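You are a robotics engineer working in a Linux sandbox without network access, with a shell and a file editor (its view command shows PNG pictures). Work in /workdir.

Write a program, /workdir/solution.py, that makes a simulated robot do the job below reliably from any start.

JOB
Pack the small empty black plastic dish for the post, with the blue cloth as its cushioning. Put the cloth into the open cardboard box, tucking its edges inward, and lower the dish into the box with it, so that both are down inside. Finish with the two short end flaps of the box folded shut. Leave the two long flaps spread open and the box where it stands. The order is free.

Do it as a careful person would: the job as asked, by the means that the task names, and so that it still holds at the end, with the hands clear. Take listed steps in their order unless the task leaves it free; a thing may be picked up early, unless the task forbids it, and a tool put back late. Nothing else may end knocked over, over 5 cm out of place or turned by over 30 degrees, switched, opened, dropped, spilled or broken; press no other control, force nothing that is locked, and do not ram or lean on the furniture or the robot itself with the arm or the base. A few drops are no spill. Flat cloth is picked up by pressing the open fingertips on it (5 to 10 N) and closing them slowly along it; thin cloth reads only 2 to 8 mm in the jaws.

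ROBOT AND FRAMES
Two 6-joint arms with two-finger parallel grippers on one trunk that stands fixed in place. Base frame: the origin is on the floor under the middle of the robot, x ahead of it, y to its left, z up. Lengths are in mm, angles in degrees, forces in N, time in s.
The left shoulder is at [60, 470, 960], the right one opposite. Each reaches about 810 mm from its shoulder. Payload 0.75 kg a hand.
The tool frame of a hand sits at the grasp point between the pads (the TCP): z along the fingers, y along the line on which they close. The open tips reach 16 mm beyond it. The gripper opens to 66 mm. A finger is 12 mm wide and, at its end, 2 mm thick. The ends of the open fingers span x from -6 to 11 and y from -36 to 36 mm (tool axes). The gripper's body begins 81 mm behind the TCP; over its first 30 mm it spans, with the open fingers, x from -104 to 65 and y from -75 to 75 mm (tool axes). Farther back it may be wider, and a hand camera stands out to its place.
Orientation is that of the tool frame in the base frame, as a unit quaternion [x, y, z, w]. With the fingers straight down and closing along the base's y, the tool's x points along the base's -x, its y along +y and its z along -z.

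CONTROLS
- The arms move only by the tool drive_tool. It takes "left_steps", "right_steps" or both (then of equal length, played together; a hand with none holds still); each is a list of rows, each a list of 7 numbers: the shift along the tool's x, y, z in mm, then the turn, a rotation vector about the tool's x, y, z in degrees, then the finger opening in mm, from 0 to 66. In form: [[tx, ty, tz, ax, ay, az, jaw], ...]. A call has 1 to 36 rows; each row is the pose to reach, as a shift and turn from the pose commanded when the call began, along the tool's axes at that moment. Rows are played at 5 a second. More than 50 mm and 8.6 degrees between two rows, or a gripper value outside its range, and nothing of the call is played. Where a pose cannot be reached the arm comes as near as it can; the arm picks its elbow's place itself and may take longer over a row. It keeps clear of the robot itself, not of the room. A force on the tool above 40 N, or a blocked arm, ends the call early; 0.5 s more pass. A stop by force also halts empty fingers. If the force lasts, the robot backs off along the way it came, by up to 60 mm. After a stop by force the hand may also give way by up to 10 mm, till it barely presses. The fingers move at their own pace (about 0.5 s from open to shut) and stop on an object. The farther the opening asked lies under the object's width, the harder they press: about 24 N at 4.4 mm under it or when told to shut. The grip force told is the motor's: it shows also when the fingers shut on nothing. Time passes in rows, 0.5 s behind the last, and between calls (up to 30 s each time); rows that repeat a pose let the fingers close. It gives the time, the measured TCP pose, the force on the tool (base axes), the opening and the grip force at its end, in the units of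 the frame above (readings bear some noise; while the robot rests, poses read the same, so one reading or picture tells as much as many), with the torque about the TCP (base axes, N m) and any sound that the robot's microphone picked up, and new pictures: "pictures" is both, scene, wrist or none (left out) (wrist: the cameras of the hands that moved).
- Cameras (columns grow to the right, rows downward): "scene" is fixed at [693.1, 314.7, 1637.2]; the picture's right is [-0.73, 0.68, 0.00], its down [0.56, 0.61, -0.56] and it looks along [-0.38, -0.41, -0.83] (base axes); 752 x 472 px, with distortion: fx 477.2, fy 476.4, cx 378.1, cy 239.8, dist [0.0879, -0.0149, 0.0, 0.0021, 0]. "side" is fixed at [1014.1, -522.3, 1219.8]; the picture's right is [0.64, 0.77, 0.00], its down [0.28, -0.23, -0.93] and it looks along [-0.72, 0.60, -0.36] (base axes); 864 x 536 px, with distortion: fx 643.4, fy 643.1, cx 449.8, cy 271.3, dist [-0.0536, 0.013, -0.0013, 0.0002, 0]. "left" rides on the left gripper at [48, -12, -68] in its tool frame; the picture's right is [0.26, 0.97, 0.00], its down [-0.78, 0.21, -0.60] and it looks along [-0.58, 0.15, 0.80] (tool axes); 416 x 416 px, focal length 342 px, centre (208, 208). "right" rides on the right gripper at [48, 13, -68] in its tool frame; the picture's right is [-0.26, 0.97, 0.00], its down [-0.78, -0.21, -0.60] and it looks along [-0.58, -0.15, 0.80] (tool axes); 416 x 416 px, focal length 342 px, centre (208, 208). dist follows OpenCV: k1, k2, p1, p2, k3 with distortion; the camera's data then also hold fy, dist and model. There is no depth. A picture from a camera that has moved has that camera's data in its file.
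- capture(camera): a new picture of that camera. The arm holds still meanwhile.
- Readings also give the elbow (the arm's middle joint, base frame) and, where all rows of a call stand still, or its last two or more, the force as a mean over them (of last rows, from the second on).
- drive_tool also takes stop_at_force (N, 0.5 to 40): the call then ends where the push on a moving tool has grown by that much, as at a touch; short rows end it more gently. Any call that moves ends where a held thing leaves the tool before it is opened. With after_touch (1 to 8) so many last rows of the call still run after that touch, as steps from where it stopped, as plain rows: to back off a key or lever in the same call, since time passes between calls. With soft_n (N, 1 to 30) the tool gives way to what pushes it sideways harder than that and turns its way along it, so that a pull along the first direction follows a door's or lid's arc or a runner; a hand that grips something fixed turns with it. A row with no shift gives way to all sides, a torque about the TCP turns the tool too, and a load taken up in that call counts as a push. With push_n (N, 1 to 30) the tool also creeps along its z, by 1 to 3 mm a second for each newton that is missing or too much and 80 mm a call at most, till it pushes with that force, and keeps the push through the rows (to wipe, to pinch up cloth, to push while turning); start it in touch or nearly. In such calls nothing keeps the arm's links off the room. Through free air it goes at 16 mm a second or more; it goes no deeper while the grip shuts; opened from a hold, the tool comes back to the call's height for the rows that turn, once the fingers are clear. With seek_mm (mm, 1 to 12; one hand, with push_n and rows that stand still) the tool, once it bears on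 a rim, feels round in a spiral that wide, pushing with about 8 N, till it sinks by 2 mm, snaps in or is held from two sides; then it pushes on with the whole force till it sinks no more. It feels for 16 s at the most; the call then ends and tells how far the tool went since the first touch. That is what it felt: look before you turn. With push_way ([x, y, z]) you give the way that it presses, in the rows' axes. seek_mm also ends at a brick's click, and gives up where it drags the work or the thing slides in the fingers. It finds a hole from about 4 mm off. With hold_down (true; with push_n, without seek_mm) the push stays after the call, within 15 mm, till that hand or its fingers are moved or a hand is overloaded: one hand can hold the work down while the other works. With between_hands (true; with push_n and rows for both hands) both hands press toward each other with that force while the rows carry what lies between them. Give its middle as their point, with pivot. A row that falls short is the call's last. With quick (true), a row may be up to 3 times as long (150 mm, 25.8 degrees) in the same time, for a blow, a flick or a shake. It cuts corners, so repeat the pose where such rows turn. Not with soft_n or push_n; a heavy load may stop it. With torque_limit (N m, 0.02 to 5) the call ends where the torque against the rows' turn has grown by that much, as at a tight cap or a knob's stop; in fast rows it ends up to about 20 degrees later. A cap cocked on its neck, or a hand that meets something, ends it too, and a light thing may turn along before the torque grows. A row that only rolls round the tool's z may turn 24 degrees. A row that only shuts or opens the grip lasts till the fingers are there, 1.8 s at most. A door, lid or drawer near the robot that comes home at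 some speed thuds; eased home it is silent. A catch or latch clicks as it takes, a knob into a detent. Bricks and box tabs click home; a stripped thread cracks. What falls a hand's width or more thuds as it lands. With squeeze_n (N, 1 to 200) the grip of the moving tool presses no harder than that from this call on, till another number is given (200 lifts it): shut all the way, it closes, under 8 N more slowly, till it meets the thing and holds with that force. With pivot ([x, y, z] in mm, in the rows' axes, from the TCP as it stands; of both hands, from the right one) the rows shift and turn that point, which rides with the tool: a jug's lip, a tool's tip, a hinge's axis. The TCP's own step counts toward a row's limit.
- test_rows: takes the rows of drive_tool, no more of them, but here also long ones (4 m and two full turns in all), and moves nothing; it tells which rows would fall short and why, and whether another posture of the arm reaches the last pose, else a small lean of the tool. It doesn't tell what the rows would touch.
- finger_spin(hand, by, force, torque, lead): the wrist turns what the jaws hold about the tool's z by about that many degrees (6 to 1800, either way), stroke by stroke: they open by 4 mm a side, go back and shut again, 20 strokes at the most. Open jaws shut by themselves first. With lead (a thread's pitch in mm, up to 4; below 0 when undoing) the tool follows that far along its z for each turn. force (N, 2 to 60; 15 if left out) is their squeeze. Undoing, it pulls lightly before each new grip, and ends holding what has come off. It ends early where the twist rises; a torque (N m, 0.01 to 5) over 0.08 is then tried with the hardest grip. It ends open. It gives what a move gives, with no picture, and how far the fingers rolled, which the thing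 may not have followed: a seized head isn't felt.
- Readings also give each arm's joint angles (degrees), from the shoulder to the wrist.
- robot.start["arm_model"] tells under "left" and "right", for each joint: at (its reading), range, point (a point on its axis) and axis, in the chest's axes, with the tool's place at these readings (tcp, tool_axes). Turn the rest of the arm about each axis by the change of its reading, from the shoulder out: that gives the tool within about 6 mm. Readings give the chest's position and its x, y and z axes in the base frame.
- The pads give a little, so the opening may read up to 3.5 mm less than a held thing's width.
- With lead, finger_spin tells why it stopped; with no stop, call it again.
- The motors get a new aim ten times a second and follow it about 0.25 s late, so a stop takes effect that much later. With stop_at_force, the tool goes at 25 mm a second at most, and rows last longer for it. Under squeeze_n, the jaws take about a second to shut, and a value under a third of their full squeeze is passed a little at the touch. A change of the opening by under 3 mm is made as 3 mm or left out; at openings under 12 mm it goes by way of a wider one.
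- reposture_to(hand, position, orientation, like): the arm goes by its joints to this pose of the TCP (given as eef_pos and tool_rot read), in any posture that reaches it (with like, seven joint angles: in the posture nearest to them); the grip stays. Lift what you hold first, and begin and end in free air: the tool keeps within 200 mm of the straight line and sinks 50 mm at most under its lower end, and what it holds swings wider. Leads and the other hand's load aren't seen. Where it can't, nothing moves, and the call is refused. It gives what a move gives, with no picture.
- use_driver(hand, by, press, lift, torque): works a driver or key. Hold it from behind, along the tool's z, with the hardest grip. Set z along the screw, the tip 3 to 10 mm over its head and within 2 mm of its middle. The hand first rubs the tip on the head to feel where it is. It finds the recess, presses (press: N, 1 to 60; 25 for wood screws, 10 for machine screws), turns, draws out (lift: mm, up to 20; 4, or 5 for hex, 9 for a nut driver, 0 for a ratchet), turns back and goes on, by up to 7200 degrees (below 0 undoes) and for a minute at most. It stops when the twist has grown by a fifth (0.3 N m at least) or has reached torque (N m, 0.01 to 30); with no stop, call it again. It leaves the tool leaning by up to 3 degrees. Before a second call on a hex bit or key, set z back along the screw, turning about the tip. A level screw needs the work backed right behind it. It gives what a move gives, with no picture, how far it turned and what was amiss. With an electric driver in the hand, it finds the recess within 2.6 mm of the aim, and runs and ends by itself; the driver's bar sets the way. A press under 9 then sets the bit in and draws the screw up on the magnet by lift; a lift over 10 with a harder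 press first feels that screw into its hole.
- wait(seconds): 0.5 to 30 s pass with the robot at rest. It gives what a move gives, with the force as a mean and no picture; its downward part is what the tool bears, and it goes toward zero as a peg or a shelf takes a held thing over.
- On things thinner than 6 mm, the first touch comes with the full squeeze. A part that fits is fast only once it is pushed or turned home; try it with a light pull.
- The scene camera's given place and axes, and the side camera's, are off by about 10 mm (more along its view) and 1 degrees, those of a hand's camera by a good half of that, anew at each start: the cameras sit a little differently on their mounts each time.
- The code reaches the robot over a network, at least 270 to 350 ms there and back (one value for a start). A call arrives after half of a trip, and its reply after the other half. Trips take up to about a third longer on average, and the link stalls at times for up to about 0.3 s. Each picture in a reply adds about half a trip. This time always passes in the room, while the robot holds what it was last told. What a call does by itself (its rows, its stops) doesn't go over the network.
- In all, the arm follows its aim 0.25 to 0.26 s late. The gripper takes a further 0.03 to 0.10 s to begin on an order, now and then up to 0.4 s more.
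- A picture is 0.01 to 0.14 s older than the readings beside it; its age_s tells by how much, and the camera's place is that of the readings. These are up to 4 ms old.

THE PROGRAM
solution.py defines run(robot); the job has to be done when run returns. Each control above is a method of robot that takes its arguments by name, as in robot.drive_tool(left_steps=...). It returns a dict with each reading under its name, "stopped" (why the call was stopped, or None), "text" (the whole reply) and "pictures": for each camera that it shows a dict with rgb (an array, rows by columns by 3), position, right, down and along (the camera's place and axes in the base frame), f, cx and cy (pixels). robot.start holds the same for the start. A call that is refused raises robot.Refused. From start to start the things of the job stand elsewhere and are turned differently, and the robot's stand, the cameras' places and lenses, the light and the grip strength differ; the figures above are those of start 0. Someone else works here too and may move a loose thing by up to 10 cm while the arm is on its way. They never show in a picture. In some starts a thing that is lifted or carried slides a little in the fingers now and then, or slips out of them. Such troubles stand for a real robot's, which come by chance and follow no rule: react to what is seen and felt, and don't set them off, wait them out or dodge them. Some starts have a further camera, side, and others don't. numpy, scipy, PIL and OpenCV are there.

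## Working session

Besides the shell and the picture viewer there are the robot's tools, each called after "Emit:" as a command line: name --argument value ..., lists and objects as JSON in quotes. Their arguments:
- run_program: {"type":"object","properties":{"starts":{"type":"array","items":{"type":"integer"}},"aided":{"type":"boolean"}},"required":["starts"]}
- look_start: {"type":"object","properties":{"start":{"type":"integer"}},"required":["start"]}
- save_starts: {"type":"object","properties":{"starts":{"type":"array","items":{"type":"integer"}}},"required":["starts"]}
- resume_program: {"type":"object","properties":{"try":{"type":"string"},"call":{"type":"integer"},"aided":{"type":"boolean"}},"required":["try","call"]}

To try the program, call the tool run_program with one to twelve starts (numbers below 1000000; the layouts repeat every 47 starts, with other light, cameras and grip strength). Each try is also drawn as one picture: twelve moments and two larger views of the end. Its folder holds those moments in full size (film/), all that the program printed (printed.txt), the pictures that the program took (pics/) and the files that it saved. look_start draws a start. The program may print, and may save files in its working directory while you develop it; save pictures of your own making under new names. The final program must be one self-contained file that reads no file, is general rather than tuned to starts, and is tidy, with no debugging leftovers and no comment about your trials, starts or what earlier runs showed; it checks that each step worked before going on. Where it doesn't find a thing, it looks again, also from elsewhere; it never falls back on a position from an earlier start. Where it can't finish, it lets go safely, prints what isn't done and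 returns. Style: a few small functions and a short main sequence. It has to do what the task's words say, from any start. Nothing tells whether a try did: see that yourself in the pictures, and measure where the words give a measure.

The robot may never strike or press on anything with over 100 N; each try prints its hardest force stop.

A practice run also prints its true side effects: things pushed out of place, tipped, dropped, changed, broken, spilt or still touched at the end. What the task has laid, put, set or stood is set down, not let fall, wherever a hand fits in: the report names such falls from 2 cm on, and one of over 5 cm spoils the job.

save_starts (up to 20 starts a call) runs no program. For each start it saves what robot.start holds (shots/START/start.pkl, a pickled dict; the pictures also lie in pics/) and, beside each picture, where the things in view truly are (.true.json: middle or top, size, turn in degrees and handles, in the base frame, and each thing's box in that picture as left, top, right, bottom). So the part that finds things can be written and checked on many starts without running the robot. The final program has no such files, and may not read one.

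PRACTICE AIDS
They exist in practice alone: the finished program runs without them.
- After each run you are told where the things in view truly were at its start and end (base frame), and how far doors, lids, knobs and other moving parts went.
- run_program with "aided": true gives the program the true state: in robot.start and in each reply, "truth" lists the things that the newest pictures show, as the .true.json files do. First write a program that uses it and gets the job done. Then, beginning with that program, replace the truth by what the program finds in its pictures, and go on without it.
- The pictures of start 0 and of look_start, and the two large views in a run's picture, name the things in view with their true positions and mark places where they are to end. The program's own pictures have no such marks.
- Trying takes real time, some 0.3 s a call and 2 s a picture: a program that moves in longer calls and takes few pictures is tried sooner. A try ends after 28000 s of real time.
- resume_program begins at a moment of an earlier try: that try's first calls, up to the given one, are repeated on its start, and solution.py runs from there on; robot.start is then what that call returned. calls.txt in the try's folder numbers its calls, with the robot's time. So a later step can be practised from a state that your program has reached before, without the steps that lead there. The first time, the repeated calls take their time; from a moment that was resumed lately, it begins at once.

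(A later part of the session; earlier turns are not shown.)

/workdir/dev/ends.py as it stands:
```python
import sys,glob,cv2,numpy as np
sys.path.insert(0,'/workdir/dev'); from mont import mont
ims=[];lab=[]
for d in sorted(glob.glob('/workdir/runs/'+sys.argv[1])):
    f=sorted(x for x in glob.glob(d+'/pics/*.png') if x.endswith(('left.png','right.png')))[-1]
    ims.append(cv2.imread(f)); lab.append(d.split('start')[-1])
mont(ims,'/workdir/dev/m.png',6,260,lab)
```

View /workdir/dev/m.png

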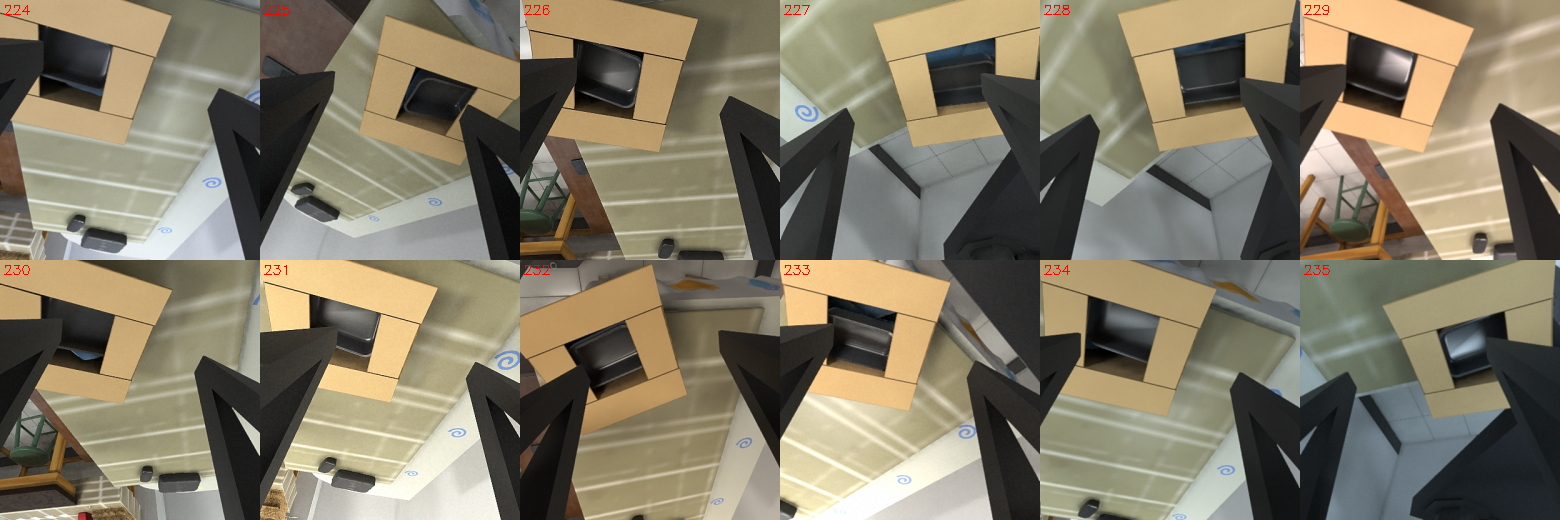

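Emit:
run_program --starts '[266,313,259,306,250,297,247,241,244,255,252,239]'

```text
start 266: the program ran to its end; ended at 237 s after 83 calls; force stops 0; side effects: none; picture: runs/036_start266/film.png
truly, at the start (base frame, mm): wiping cloth middle [608.0, -214.0, 764.0], its own corners [[593.0, -24.0, 764.0], [424.0, -221.0, 765.0], [620.0, -395.0, 764.0], [790.0, -198.0, 765.0]], 100% lying open; box top [424.0, -49.0, 767.0], turned -118.0 degrees; small plastic tub middle [577.0, 57.0, 780.0], turned -143.0 degrees; left box flap middle [478.0, 54.0, 870.0], turned to -30.0 degrees (shut 90.0, open -12.0); right box flap middle [369.0, -151.0, 870.0], turned to -30.0 degrees (shut 90.0, open -12.0); front box flap middle [351.0, -10.0, 854.0], turned to -80.0 degrees (shut 90.0, open -12.0); rear box flap middle [496.0, -87.0, 854.0], turned to -80.0 degrees (shut 90.0, open -12.0); open cardboard box middle [424.0, -49.0, 804.0], turned -118.0 degrees
truly, at the end (base frame, mm): wiping cloth middle [416.0, -68.0, 786.0], its own corners [[406.0, 29.0, 775.0], [363.0, -94.0, 771.0], [353.0, -117.0, 770.0], [490.0, -37.0, 771.0]], 28% lying open; box top [424.0, -50.0, 767.0], turned -117.0 degrees; small plastic tub middle [435.0, -43.0, 812.0], turned -36.0 degrees; left box flap middle [458.0, 16.0, 848.0], turned to 90.0 degrees (shut 90.0, open -12.0); right box flap middle [391.0, -116.0, 848.0], turned to 90.0 degrees (shut 90.0, open -12.0)
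truly, parts that move: left box flap turns from 90 (shut) to -12 (open) degrees: -30 at the start, -30.3 to 90 on the way, 90 at the end; right box flap turns from 90 (shut) to -12 (open) degrees: -30 at the start, -30.1 to 90 on the way, 90 at the end; front box flap turns from 90 (shut) to -12 (open) degrees: -80 at the start, -80 to -80 on the way, -80 at the end; rear box flap turns from 90 (shut) to -12 (open) degrees: -80 at the start, -80 to -80 on the way, -80 at the end
Packed.

start 313: the program ran to its end; ended at 222 s after 78 calls; force stops 0; side effects: none; picture: runs/036_start313/film.png
truly, at the start (base frame, mm): wiping cloth middle [608.0, -214.0, 764.0], its own corners [[593.0, -24.0, 764.0], [424.0, -221.0, 765.0], [620.0, -395.0, 764.0], [790.0, -198.0, 765.0]], 100% lying open; box top [424.0, -49.0, 767.0], turned -118.0 degrees; small plastic tub middle [577.0, 57.0, 780.0], turned -143.0 degrees; left box flap middle [478.0, 54.0, 870.0], turned to -30.0 degrees (shut 90.0, open -12.0); right box flap middle [369.0, -151.0, 870.0], turned to -30.0 degrees (shut 90.0, open -12.0); front box flap middle [351.0, -10.0, 854.0], turned to -80.0 degrees (shut 90.0, open -12.0); rear box flap middle [496.0, -87.0, 854.0], turned to -80.0 degrees (shut 90.0, open -12.0); open cardboard box middle [424.0, -49.0, 804.0], turned -118.0 degrees
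truly, at the end (base frame, mm): wiping cloth middle [417.0, -58.0, 787.0], its own corners [[400.0, 6.0, 770.0], [370.0, -116.0, 770.0], [355.0, -112.0, 770.0], [462.0, -23.0, 769.0]], 31% lying open; box top [428.0, -46.0, 767.0], turned -117.0 degrees; small plastic tub middle [449.0, -25.0, 802.0], turned -29.0 degrees; left box flap middle [461.0, 20.0, 848.0], turned to 90.0 degrees (shut 90.0, open -12.0); right box flap middle [395.0, -112.0, 848.0], turned to 90.0 degrees (shut 90.0, open -12.0)
truly, parts that move: left box flap turns from 90 (shut) to -12 (open) degrees: -30 at the start, -30.1 to 90 on the way, 90 at the end; right box flap turns from 90 (shut) to -12 (open) degrees: -30 at the start, -30.1 to 90 on the way, 90 at the end; front box flap turns from 90 (shut) to -12 (open) degrees: -80 at the start, -80 to -80 on the way, -80 at the end; rear box flap turns from 90 (shut) to -12 (open) degrees: -80 at the start, -80 to -80 on the way, -80 at the end
Packed.

start 259: the program ran to its end; ended at 208 s after 73 calls; force stops 0; side effects: none; picture: runs/036_start259/film.png
truly, at the start (base frame, mm): wiping cloth middle [682.0, 129.0, 764.0], its own corners [[536.0, 253.0, 764.0], [556.0, -7.0, 765.0], [818.0, 9.0, 764.0], [799.0, 269.0, 765.0]], 100% lying open; small plastic tub middle [583.0, 354.0, 780.0], turned -73.0 degrees; left box flap middle [465.0, -93.0, 870.0], turned to -30.0 degrees (shut 90.0, open -12.0); right box flap middle [479.0, 139.0, 870.0], turned to -30.0 degrees (shut 90.0, open -12.0); rear box flap middle [390.0, 28.0, 854.0], turned to -80.0 degrees (shut 90.0, open -12.0); front box flap middle [554.0, 18.0, 854.0], turned to -80.0 degrees (shut 90.0, open -12.0); open cardboard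 box middle [472.0, 23.0, 804.0], turned 87.0 degrees
truly, at the end (base frame, mm): wiping cloth middle [458.0, 28.0, 785.0], its own corners [[428.0, 109.0, 771.0], [450.0, -6.0, 769.0], [516.0, 7.0, 770.0], [495.0, 98.0, 779.0]], 27% lying open; small plastic tub middle [483.0, 31.0, 811.0], turned 173.0 degrees; left box flap middle [467.0, -49.0, 851.0], turned to 85.1 degrees (shut 90.0, open -12.0); right box flap middle [476.0, 99.0, 848.0], turned to 90.0 degrees (shut 90.0, open -12.0)
truly, parts that move: left box flap turns from 90 (shut) to -12 (open) degrees: -30 at the start, -30.1 to 90 on the way, 85.1 at the end; right box flap turns from 90 (shut) to -12 (open) degrees: -30 at the start, -30.2 to 90 on the way, 90 at the end; rear box flap turns from 90 (shut) to -12 (open) degrees: -80 at the start, -80 to -80 on the way, -80 at the end; front box flap turns from 90 (shut) to -12 (open) degrees: -80 at the start, -80 to -80 on the way, -80 at the end
Packed.

start 306: the program ran to its end; ended at 206 s after 73 calls; force stops 0; side effects: none; picture: runs/036_start306/film.png
truly, at the start (base frame, mm): wiping cloth middle [682.0, 128.0, 764.0], its own corners [[536.0, 253.0, 764.0], [556.0, -7.0, 765.0], [818.0, 9.0, 764.0], [799.0, 268.0, 765.0]], 100% lying open; box top [472.0, 23.0, 767.0], turned 87.0 degrees; small plastic tub middle [583.0, 354.0, 780.0], turned -73.0 degrees; left box flap middle [465.0, -93.0, 870.0], turned to -30.0 degrees (shut 90.0, open -12.0); right box flap middle [479.0, 139.0, 870.0], turned to -30.0 degrees (shut 90.0, open -12.0); rear box flap middle [390.0, 28.0, 854.0], turned to -80.0 degrees (shut 90.0, open -12.0); front box flap middle [554.0, 18.0, 854.0], turned to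 -80.0 degrees (shut 90.0, open -12.0); open cardboard box middle [472.0, 23.0, 804.0], turned 87.0 degrees
truly, at the end (base frame, mm): wiping cloth middle [468.0, 22.0, 785.0], its own corners [[426.0, 81.0, 782.0], [451.0, -10.0, 769.0], [486.0, -41.0, 770.0], [497.0, 109.0, 774.0]], 28% lying open; box top [471.0, 21.0, 767.0], turned 87.0 degrees; small plastic tub middle [475.0, 22.0, 810.0], turned 172.0 degrees; left box flap middle [467.0, -53.0, 848.0], turned to 90.0 degrees (shut 90.0, open -12.0); right box flap middle [476.0, 94.0, 848.0], turned to 90.0 degrees (shut 90.0, open -12.0)
truly, parts that move: left box flap turns from 90 (shut) to -12 (open) degrees: -30 at the start, -30.1 to 90 on the way, 90 at the end; right box flap turns from 90 (shut) to -12 (open) degrees: -30 at the start, -30.1 to 90 on the way, 90 at the end; rear box flap turns from 90 (shut) to -12 (open) degrees: -80 at the start, -80 to -80 on the way, -80 at the end; front box flap turns from 90 (shut) to -12 (open) degrees: -80 at the start, -80 to -80 on the way, -80 at the end
Packed.

start 250: the program ran to its end; ended at 224 s after 84 calls; force stops 0; side effects: none; picture: runs/036_start250/film.png
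truly, at the start (base frame, mm): wiping cloth middle [644.0, -249.0, 764.0], its own corners [[629.0, -59.0, 764.0], [459.0, -256.0, 765.0], [656.0, -430.0, 764.0], [826.0, -233.0, 765.0]], 100% lying open; box top [429.0, -88.0, 767.0], turned -123.0 degrees; small plastic tub middle [610.0, 84.0, 780.0], turned -178.0 degrees; left box flap middle [492.0, 9.0, 870.0], turned to -30.0 degrees (shut 90.0, open -12.0); right box flap middle [365.0, -184.0, 870.0], turned to -30.0 degrees (shut 90.0, open -12.0); front box flap middle [360.0, -43.0, 854.0], turned to -80.0 degrees (shut 90.0, open -12.0); rear box flap middle [497.0, -133.0, 854.0], turned to -80.0 degrees (shut 90.0, open -12.0); open cardboard box middle [429.0, -88.0, 804.0], turned -123.0 degrees
truly, at the end (base frame, mm): wiping cloth middle [434.0, -69.0, 783.0], its own corners [[444.0, -159.0, 770.0], [498.0, -13.0, 769.0], [515.0, -17.0, 771.0], [411.0, -134.0, 770.0]], 30% lying open; small plastic tub middle [433.0, -79.0, 814.0], turned 153.0 degrees; left box flap middle [479.0, -17.0, 848.0], turned to 90.0 degrees (shut 90.0, open -12.0); right box flap middle [394.0, -139.0, 848.0], turned to 90.0 degrees (shut 90.0, open -12.0); rear box flap middle [504.0, -124.0, 854.0], turned to -80.0 degrees (shut 90.0, open -12.0)
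truly, parts that move: left box flap turns from 90 (shut) to -12 (open) degrees: -30 at the start, -30.2 to 90 on the way, 90 at the end; right box flap turns from 90 (shut) to -12 (open) degrees: -30 at the start, -30.1 to 90 on the way, 90 at the end; front box flap turns from 90 (shut) to -12 (open) degrees: -80 at the start, -80 to -80 on the way, -80 at the end; rear box flap turns from 90 (shut) to -12 (open) degrees: -80 at the start, -80 to -80 on the way, -80 at the end
Packed.

start 297: the program ran to its end; ended at 229 s after 87 calls; force stops 0; side effects: none; picture: runs/036_start297/film.png
truly, at the start (base frame, mm): wiping cloth middle [644.0, -250.0, 764.0], its own corners [[629.0, -59.0, 764.0], [459.0, -256.0, 765.0], [656.0, -430.0, 764.0], [826.0, -234.0, 765.0]], 100% lying open; box top [429.0, -88.0, 767.0], turned -123.0 degrees; small plastic tub middle [610.0, 83.0, 780.0], turned -178.0 degrees; left box flap middle [492.0, 9.0, 870.0], turned to -30.0 degrees (shut 90.0, open -12.0); right box flap middle [365.0, -184.0, 870.0], turned to -30.0 degrees (shut 90.0, open -12.0); front box flap middle [360.0, -43.0, 854.0], turned to -80.0 degrees (shut 90.0, open -12.0); rear box flap middle [497.0, -133.0, 854.0], turned to -80.0 degrees (shut 90.0, open -12.0); open cardboard box middle [429.0, -88.0, 804.0], turned -123.0 degrees
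truly, at the end (base frame, mm): wiping cloth middle [439.0, -72.0, 783.0], its own corners [[404.0, -174.0, 777.0], [462.0, -1.0, 769.0], [440.0, 23.0, 773.0], [376.0, -133.0, 771.0]], 29% lying open; small plastic tub middle [422.0, -90.0, 814.0], turned 151.0 degrees; left box flap middle [476.0, -17.0, 848.0], turned to 90.0 degrees (shut 90.0, open -12.0); right box flap middle [393.0, -140.0, 848.0], turned to 90.0 degrees (shut 90.0, open -12.0); rear box flap middle [502.0, -125.0, 854.0], turned to -80.0 degrees (shut 90.0, open -12.0)
truly, parts that move: left box flap turns from 90 (shut) to -12 (open) degrees: -30 at the start, -30.2 to 90 on the way, 90 at the end; right box flap turns from 90 (shut) to -12 (open) degrees: -30 at the start, -30.1 to 90 on the way, 90 at the end; front box flap turns from 90 (shut) to -12 (open) degrees: -80 at the start, -80 to -80 on the way, -80 at the end; rear box flap turns from 90 (shut) to -12 (open) degrees: -80 at the start, -80 to -80 on the way, -80 at the end
Packed.

start 247: the program ran to its end; ended at 198 s after 74 calls; force stops 0; side effects: none; picture: runs/036_start247/film.png
truly, at the start (base frame, mm): wiping cloth middle [682.0, 129.0, 764.0], its own corners [[536.0, 253.0, 764.0], [556.0, -7.0, 765.0], [818.0, 9.0, 764.0], [799.0, 269.0, 765.0]], 100% lying open; box top [421.0, 74.0, 767.0], turned 105.0 degrees; small plastic tub middle [530.0, 338.0, 780.0], turned -1.0 degrees; left box flap middle [450.0, -38.0, 870.0], turned to -30.0 degrees (shut 90.0, open -12.0); right box flap middle [392.0, 186.0, 870.0], turned to -30.0 degrees (shut 90.0, open -12.0); rear box flap middle [342.0, 53.0, 854.0], turned to -80.0 degrees (shut 90.0, open -12.0); front box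 flap middle [500.0, 95.0, 854.0], turned to -80.0 degrees (shut 90.0, open -12.0); open cardboard box middle [421.0, 74.0, 804.0], turned 105.0 degrees
truly, at the end (base frame, mm): wiping cloth middle [429.0, 57.0, 786.0], its own corners [[464.0, -26.0, 770.0], [377.0, 106.0, 770.0], [370.0, 106.0, 770.0], [389.0, -17.0, 794.0]], 30% lying open; box top [421.0, 65.0, 767.0], turned 102.0 degrees; small plastic tub middle [407.0, 68.0, 806.0], turned 11.0 degrees; left box flap middle [436.0, -7.0, 849.0], turned to 90.0 degrees (shut 90.0, open -12.0); right box flap middle [406.0, 138.0, 848.0], turned to 90.0 degrees (shut 90.0, open -12.0); rear box flap middle [341.0, 48.0, 854.0], turned to -80.0 degrees (shut 90.0, open -12.0)
truly, parts that move: left box flap turns from 90 (shut) to -12 (open) degrees: -30 at the start, -30.1 to 90 on the way, 90 at the end; right box flap turns from 90 (shut) to -12 (open) degrees: -30 at the start, -30.1 to 90 on the way, 90 at the end; rear box flap turns from 90 (shut) to -12 (open) degrees: -80 at the start, -80 to -80 on the way, -80 at the end; front box flap turns from 90 (shut) to -12 (open) degrees: -80 at the start, -80 to -80 on the way, -80 at the end
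Packed.

start 241: the program ran to its end; ended at 216 s after 77 calls; force stops 0; side effects: none; picture: runs/036_start241/film.png
truly, at the start (base frame, mm): wiping cloth middle [608.0, -214.0, 764.0], its own corners [[593.0, -24.0, 764.0], [424.0, -221.0, 765.0], [620.0, -395.0, 764.0], [790.0, -198.0, 765.0]], 100% lying open; box top [418.0, -53.0, 767.0], turned -159.0 degrees; small plastic tub middle [624.0, 67.0, 780.0], turned 83.0 degrees; left box flap middle [526.0, -12.0, 870.0], turned to -30.0 degrees (shut 90.0, open -12.0); right box flap middle [310.0, -95.0, 870.0], turned to -30.0 degrees (shut 90.0, open -12.0); rear box flap middle [447.0, -129.0, 854.0], turned to -80.0 degrees (shut 90.0, open -12.0); front box flap middle [389.0, 23.0, 854.0], turned to -80.0 degrees (shut 90.0, open -12.0); open cardboard box middle [418.0, -53.0, 804.0], turned -159.0 degrees
truly, at the end (base frame, mm): wiping cloth middle [420.0, -64.0, 784.0], its own corners [[511.0, -46.0, 771.0], [346.0, -93.0, 774.0], [348.0, -105.0, 795.0], [497.0, -76.0, 770.0]], 28% lying open; box top [431.0, -47.0, 767.0], turned -157.0 degrees; small plastic tub middle [441.0, -30.0, 809.0], turned 113.0 degrees; left box flap middle [499.0, -19.0, 848.0], turned to 90.0 degrees (shut 90.0, open -12.0); right box flap middle [363.0, -76.0, 848.0], turned to 90.0 degrees (shut 90.0, open -12.0); rear box flap middle [462.0, -123.0, 854.0], turned to -80.0 degrees (shut 90.0, open -12.0)
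truly, parts that move: left box flap turns from 90 (shut) to -12 (open) degrees: -30 at the start, -30.1 to 90 on the way, 90 at the end; right box flap turns from 90 (shut) to -12 (open) degrees: -30 at the start, -30.1 to 90 on the way, 90 at the end; rear box flap turns from 90 (shut) to -12 (open) degrees: -80 at the start, -80 to -80 on the way, -80 at the end; front box flap turns from 90 (shut) to -12 (open) degrees: -80 at the start, -80 to -80 on the way, -80 at the end
Packed.

start 244: the program ran to its end; ended at 218 s after 76 calls; force stops 0; side effects: none; picture: runs/036_start244/film.png
truly, at the start (base frame, mm): wiping cloth middle [608.0, -214.0, 764.0], its own corners [[593.0, -24.0, 764.0], [424.0, -221.0, 765.0], [620.0, -395.0, 764.0], [790.0, -198.0, 765.0]], 100% lying open; box top [394.0, -64.0, 767.0], turned 16.0 degrees; small plastic tub middle [623.0, 91.0, 780.0], turned -105.0 degrees; left box flap middle [283.0, -97.0, 870.0], turned to -30.0 degrees (shut 90.0, open -12.0); right box flap middle [505.0, -32.0, 870.0], turned to -30.0 degrees (shut 90.0, open -12.0); rear box flap middle [371.0, 14.0, 854.0], turned to -80.0 degrees (shut 90.0, open -12.0); front box flap middle [417.0, -143.0, 854.0], turned to -80.0 degrees (shut 90.0, open -12.0); open cardboard box middle [394.0, -64.0, 804.0], turned 16.0 degrees
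truly, at the end (base frame, mm): wiping cloth middle [380.0, -74.0, 786.0], its own corners [[452.0, 0.0, 773.0], [333.0, -59.0, 779.0], [309.0, -53.0, 770.0], [447.0, -74.0, 770.0]], 29% lying open; small plastic tub middle [423.0, -57.0, 811.0], turned -79.0 degrees; left box flap middle [329.0, -83.0, 849.0], turned to 89.0 degrees (shut 90.0, open -12.0); right box flap middle [472.0, -46.0, 848.0], turned to 90.0 degrees (shut 90.0, open -12.0); front box flap middle [421.0, -144.0, 854.0], turned to -80.0 degrees (shut 90.0, open -12.0)
truly, parts that move: left box flap turns from 90 (shut) to -12 (open) degrees: -30 at the start, -30.1 to 90 on the way, 89 at the end; right box flap turns from 90 (shut) to -12 (open) degrees: -30 at the start, -30.3 to 90 on the way, 90 at the end; rear box flap turns from 90 (shut) to -12 (open) degrees: -80 at the start, -80 to -80 on the way, -80 at the end; front box flap turns from 90 (shut) to -12 (open) degrees: -80 at the start, -80 to -80 on the way, -80 at the end
Packed.

start 255: the program ran to its end; ended at 197 s after 75 calls; force stops 0; side effects: none; picture: runs/036_start255/film.png
truly, at the start (base frame, mm): wiping cloth middle [573.0, -179.0, 764.0], its own corners [[558.0, 12.0, 764.0], [388.0, -186.0, 765.0], [585.0, -360.0, 764.0], [755.0, -163.0, 765.0]], 100% lying open; box top [337.0, -60.0, 767.0], turned -121.0 degrees; small plastic tub middle [600.0, 103.0, 780.0], turned -178.0 degrees; left box flap middle [397.0, 39.0, 870.0], turned to -30.0 degrees (shut 90.0, open -12.0); right box flap middle [278.0, -159.0, 870.0], turned to -30.0 degrees (shut 90.0, open -12.0); rear box flap middle [408.0, -102.0, 854.0], turned to -80.0 degrees (shut 90.0, open -12.0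); front box flap middle [267.0, -18.0, 854.0], turned to -80.0 degrees (shut 90.0, open -12.0); open cardboard box middle [337.0, -60.0, 804.0], turned -121.0 degrees
truly, at the end (base frame, mm): wiping cloth middle [331.0, -53.0, 785.0], its own corners [[370.0, 26.0, 770.0], [317.0, -5.0, 770.0], [303.0, -50.0, 769.0], [295.0, -93.0, 770.0]], 28% lying open; small plastic tub middle [340.0, -42.0, 819.0], turned 150.0 degrees; left box flap middle [364.0, 20.0, 848.0], turned to 90.0 degrees (shut 90.0, open -12.0); right box flap middle [307.0, -116.0, 849.0], turned to 89.5 degrees (shut 90.0, open -12.0); rear box flap middle [411.0, -80.0, 854.0], turned to -80.0 degrees (shut 90.0, open -12.0)
truly, parts that move: left box flap turns from 90 (shut) to -12 (open) degrees: -30 at the start, -30.2 to 90 on the way, 90 at the end; right box flap turns from 90 (shut) to -12 (open) degrees: -30 at the start, -30.1 to 90 on the way, 89.5 at the end; rear box flap turns from 90 (shut) to -12 (open) degrees: -80 at the start, -80 to -80 on the way, -80 at the end; front box flap turns from 90 (shut) to -12 (open) degrees: -80 at the start, -80 to -80 on the way, -80 at the end
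Packed.

start 252: the program ran to its end; ended at 197 s after 76 calls; force stops 0; side effects: none; picture: runs/036_start252/film.png
truly, at the start (base frame, mm): wiping cloth middle [573.0, -179.0, 764.0], its own corners [[558.0, 12.0, 764.0], [388.0, -186.0, 765.0], [585.0, -360.0, 764.0], [755.0, -163.0, 765.0]], 100% lying open; box top [382.0, -42.0, 767.0], turned -123.0 degrees; small plastic tub middle [586.0, 152.0, 780.0], turned -136.0 degrees; left box flap middle [444.0, 55.0, 870.0], turned to -30.0 degrees (shut 90.0, open -12.0); right box flap middle [320.0, -140.0, 870.0], turned to -30.0 degrees (shut 90.0, open -12.0); front box flap middle [313.0, 2.0, 854.0], turned to -80.0 degrees (shut 90.0, open -12.0); rear box flap middle [451.0, -86.0, 854.0], turned to -80.0 degrees (shut 90.0, open -12.0); open cardboard box middle [382.0, -42.0, 804.0], turned -123.0 degrees
truly, at the end (base frame, mm): wiping cloth middle [373.0, -25.0, 785.0], its own corners [[419.0, 54.0, 774.0], [410.0, 41.0, 770.0], [327.0, -79.0, 770.0], [363.0, -103.0, 770.0]], 27% lying open; small plastic tub middle [388.0, -50.0, 814.0], turned 149.0 degrees; left box flap middle [421.0, 24.0, 850.0], turned to 86.5 degrees (shut 90.0, open -12.0); right box flap middle [342.0, -101.0, 848.0], turned to 90.0 degrees (shut 90.0, open -12.0); rear box flap middle [450.0, -82.0, 854.0], turned to -80.0 degrees (shut 90.0, open -12.0)
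truly, parts that move: left box flap turns from 90 (shut) to -12 (open) degrees: -30 at the start, -30.1 to 90 on the way, 86.5 at the end; right box flap turns from 90 (shut) to -12 (open) degrees: -30 at the start, -30.1 to 90 on the way, 90 at the end; front box flap turns from 90 (shut) to -12 (open) degrees: -80 at the start, -80 to -80 on the way, -80 at the end; rear box flap turns from 90 (shut) to -12 (open) degrees: -80 at the start, -80 to -80 on the way, -80 at the end
Packed.

start 239: the program ran to its end; ended at 219 s after 81 calls; force stops 0; side effects: none; picture: runs/036_start239/film.png
truly, at the start (base frame, mm): wiping cloth middle [573.0, -250.0, 764.0], its own corners [[558.0, -59.0, 764.0], [388.0, -256.0, 765.0], [585.0, -430.0, 764.0], [755.0, -234.0, 765.0]], 100% lying open; box top [386.0, -85.0, 767.0], turned -161.0 degrees; small plastic tub middle [542.0, 96.0, 780.0], turned -29.0 degrees; left box flap middle [495.0, -47.0, 870.0], turned to -30.0 degrees (shut 90.0, open -12.0); right box flap middle [277.0, -123.0, 870.0], turned to -30.0 degrees (shut 90.0, open -12.0); front box flap middle [359.0, -8.0, 854.0], turned to -80.0 degrees (shut 90.0, open -12.0); rear box flap middle [413.0, -162.0, 854.0], turned to -80.0 degrees (shut 90.0, open -12.0); open cardboard box middle [386.0, -85.0, 804.0], turned -161.0 degrees
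truly, at the end (base frame, mm): wiping cloth middle [400.0, -82.0, 785.0], its own corners [[318.0, -160.0, 770.0], [441.0, -53.0, 770.0], [458.0, -33.0, 770.0], [334.0, -109.0, 770.0]], 28% lying open; small plastic tub middle [380.0, -72.0, 819.0], turned -72.0 degrees; left box flap middle [465.0, -57.0, 850.0], turned to 86.8 degrees (shut 90.0, open -12.0); right box flap middle [324.0, -105.0, 848.0], turned to 90.0 degrees (shut 90.0, open -12.0); rear box flap middle [421.0, -159.0, 854.0], turned to -80.0 degrees (shut 90.0, open -12.0)
truly, parts that move: left box flap turns from 90 (shut) to -12 (open) degrees: -30 at the start, -30.2 to 90 on the way, 86.8 at the end; right box flap turns from 90 (shut) to -12 (open) degrees: -30 at the start, -30.1 to 90 on the way, 90 at the end; front box flap turns from 90 (shut) to -12 (open) degrees: -80 at the start, -80 to -80 on the way, -80 at the end; rear box flap turns from 90 (shut) to -12 (open) degrees: -80 at the start, -80 to -80 on the way, -80 at the end
Packed.
```

```bash
cd /workdir; diff solution.py dev/clean_035.py && echo "solution.py = clean_035"; for d in runs/035_* runs/036_*; do cmp -s $d/solution.py solution.py || echo "differs $d"; done; python3 dev/ends.py '036_*'; cat runs/035_*/printed.txt runs/036_*/printed.txt | sort | uniq -c; grep -nE 'truth|open\(|imwrite|pickle|start ?[0-9]|TODO|debug' solution.py
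python3 - <<'EOF'
import numpy as np
# start box (x, y, yaw) and the two short flaps' middles at the end, from the run reports
R={224:((396,-52,-141),(445,0),(336,-100)),225:((451,-13,72),(420,-86),(472,52)),226:((423,75,-112),(455,142),(409,1)),227:((359,-90,-151),(437,-61),(304,-126)),
228:((340,-115,18),(284,-137),(430,-112)),229:((330,263,-123),(373,326),(287,206)),230:((417,-38,18),(349,-58),(492,-20)),231:((471,-41,45),(429,-92),(532,14)),
232:((342,-94,-122),(371,-16),(304,-148)),233:((329,175,-62),(293,236),(368,109)),234:((375,-5,-130),(418,44),(317,-65)),235:((343,-62,40),(282,-108),(388,-4)),
266:((424,-49,-118),(458,16),(391,-116)),313:((424,-49,-118),(461,20),(395,-112)),259:((472,23,87),(467,-49),(476,99)),306:((472,23,87),(467,-53),(476,94)),
250:((429,-88,-123),(479,-17),(394,-139)),297:((429,-88,-123),(476,-17),(393,-140)),247:((421,74,105),(436,-7),(406,138)),241:((418,-53,-159),(499,-19),(363,-76)),
244:((394,-64,16),(329,-83),(472,-46)),255:((337,-60,-121),(364,20),(307,-116)),252:((382,-42,-123),(421,24),(342,-101)),239:((386,-85,-161),(465,-57),(324,-105))}
o=[]
for k,(b,l,r) in R.items():
    l,r=np.array(l),np.array(r); y=np.degrees(np.arctan2(*(r-l)[::-1]))
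    o.append((np.linalg.norm((l+r)/2-b[:2]),abs((y-b[2]+90)%180-90)))
print("max shift, turn",np.max(o,axis=0).round(1))
EOF
```

```text
solution.py = clean_035
     24 Packed.
max shift, turn [19.5  8.3]
```

View /workdir/dev/m.png

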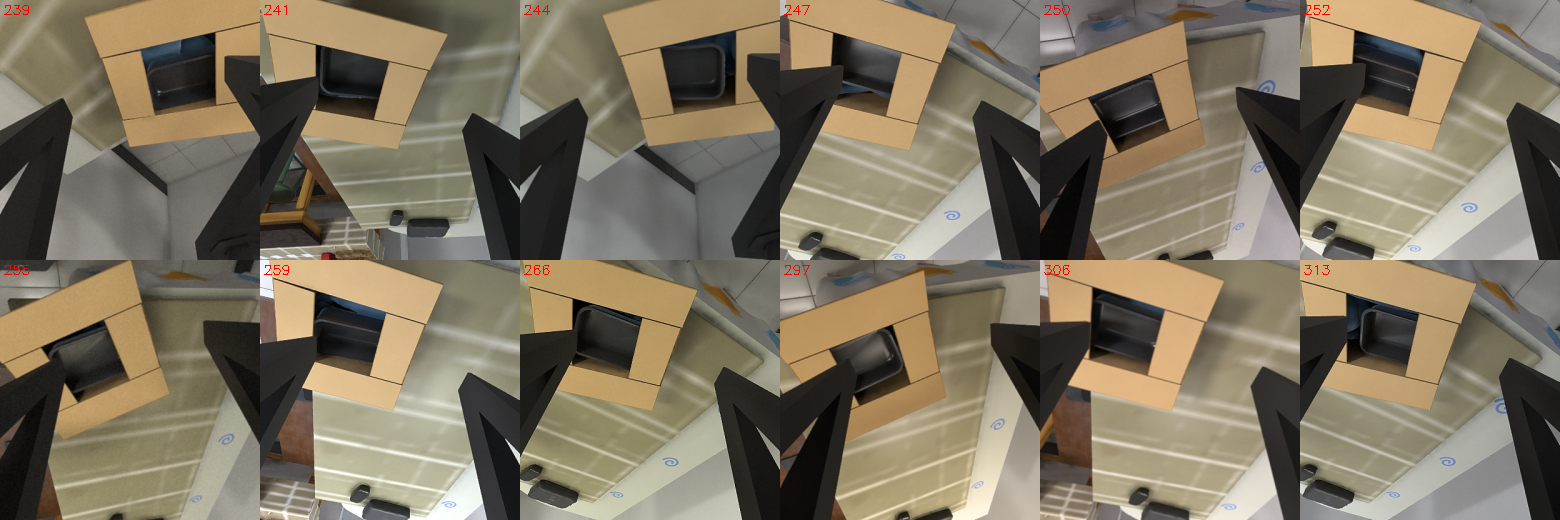

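```bash
cd /workdir && cmp solution.py dev/clean_035.py && echo same && wc -l solution.py && python3 -m py_compile solution.py && echo compiles && grep -nE "truth|open\(|pickle|imwrite|\.save\(|np\.load|json" solution.py; grep -nE "^(import|from) " solution.py; tail -n 45 solution.py
```

```text
same
1087 solution.py
compiles
5:from contextlib import suppress
6:from functools import lru_cache, partial
7:from itertools import product
9:import cv2
10:import numpy as np
11:from numpy.linalg import inv, norm
12:from scipy.optimize import least_squares
13:from scipy.spatial import ConvexHull
14:from scipy.spatial.transform import Rotation


def fold_flap(bench, end):
    """Fold a short flap, unless it is shut already; True if it then is."""
    arm, _ = plan(flap_ways(bench, bench.arms, end), 4, spare=14)
    if measure_flap(bench, arm, end) > FLAP_SHUT - 8:
        return True
    _, poses = plan(flap_ways(bench, [arm], end), 4, spare=14)
    frame = bench.places["box"] @ hinge(end)
    if bench.flaps[end] < 35:
        box_shift = turn_flap(bench, arm, poses)
        press_flap(arm, box_shift @ poses["pressed"], frame, TABLE + RIM)
    else:
        press_flap(arm, poses["pressed"], frame, TRAVEL)
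    bench.flaps[end] = FLAP_SHUT
    return measure_flap(bench, arm, end) > FLAP_SHUT - 8


def fold_flaps(bench):
    if not all([fold_flap(bench, end) for end in bench.flaps]):
        raise Mishap("a short flap is not shut")


# The job

def persist(bench, step):
    """Try a step a few times over; True once it has worked."""
    for _ in range(5):
        try:
            step(bench)
            return True
        except (Mishap, bench.robot.Refused) as trouble:
            print(f"Trouble: {trouble}")
            bench.clear_hands()
    return False


def run(robot):
    bench = Bench(robot)
    to_do = [("putting the cloth into the box", pack_cloth), ("lowering the dish into the box", pack_dish),
             ("folding the short flaps shut", fold_flaps)]
    while to_do and persist(bench, to_do[0][1]):
        del to_do[0]
    bench.clear_hands()
    print("Not done: " + ", ".join(name for name, _ in to_do) if to_do else "Packed.")
```

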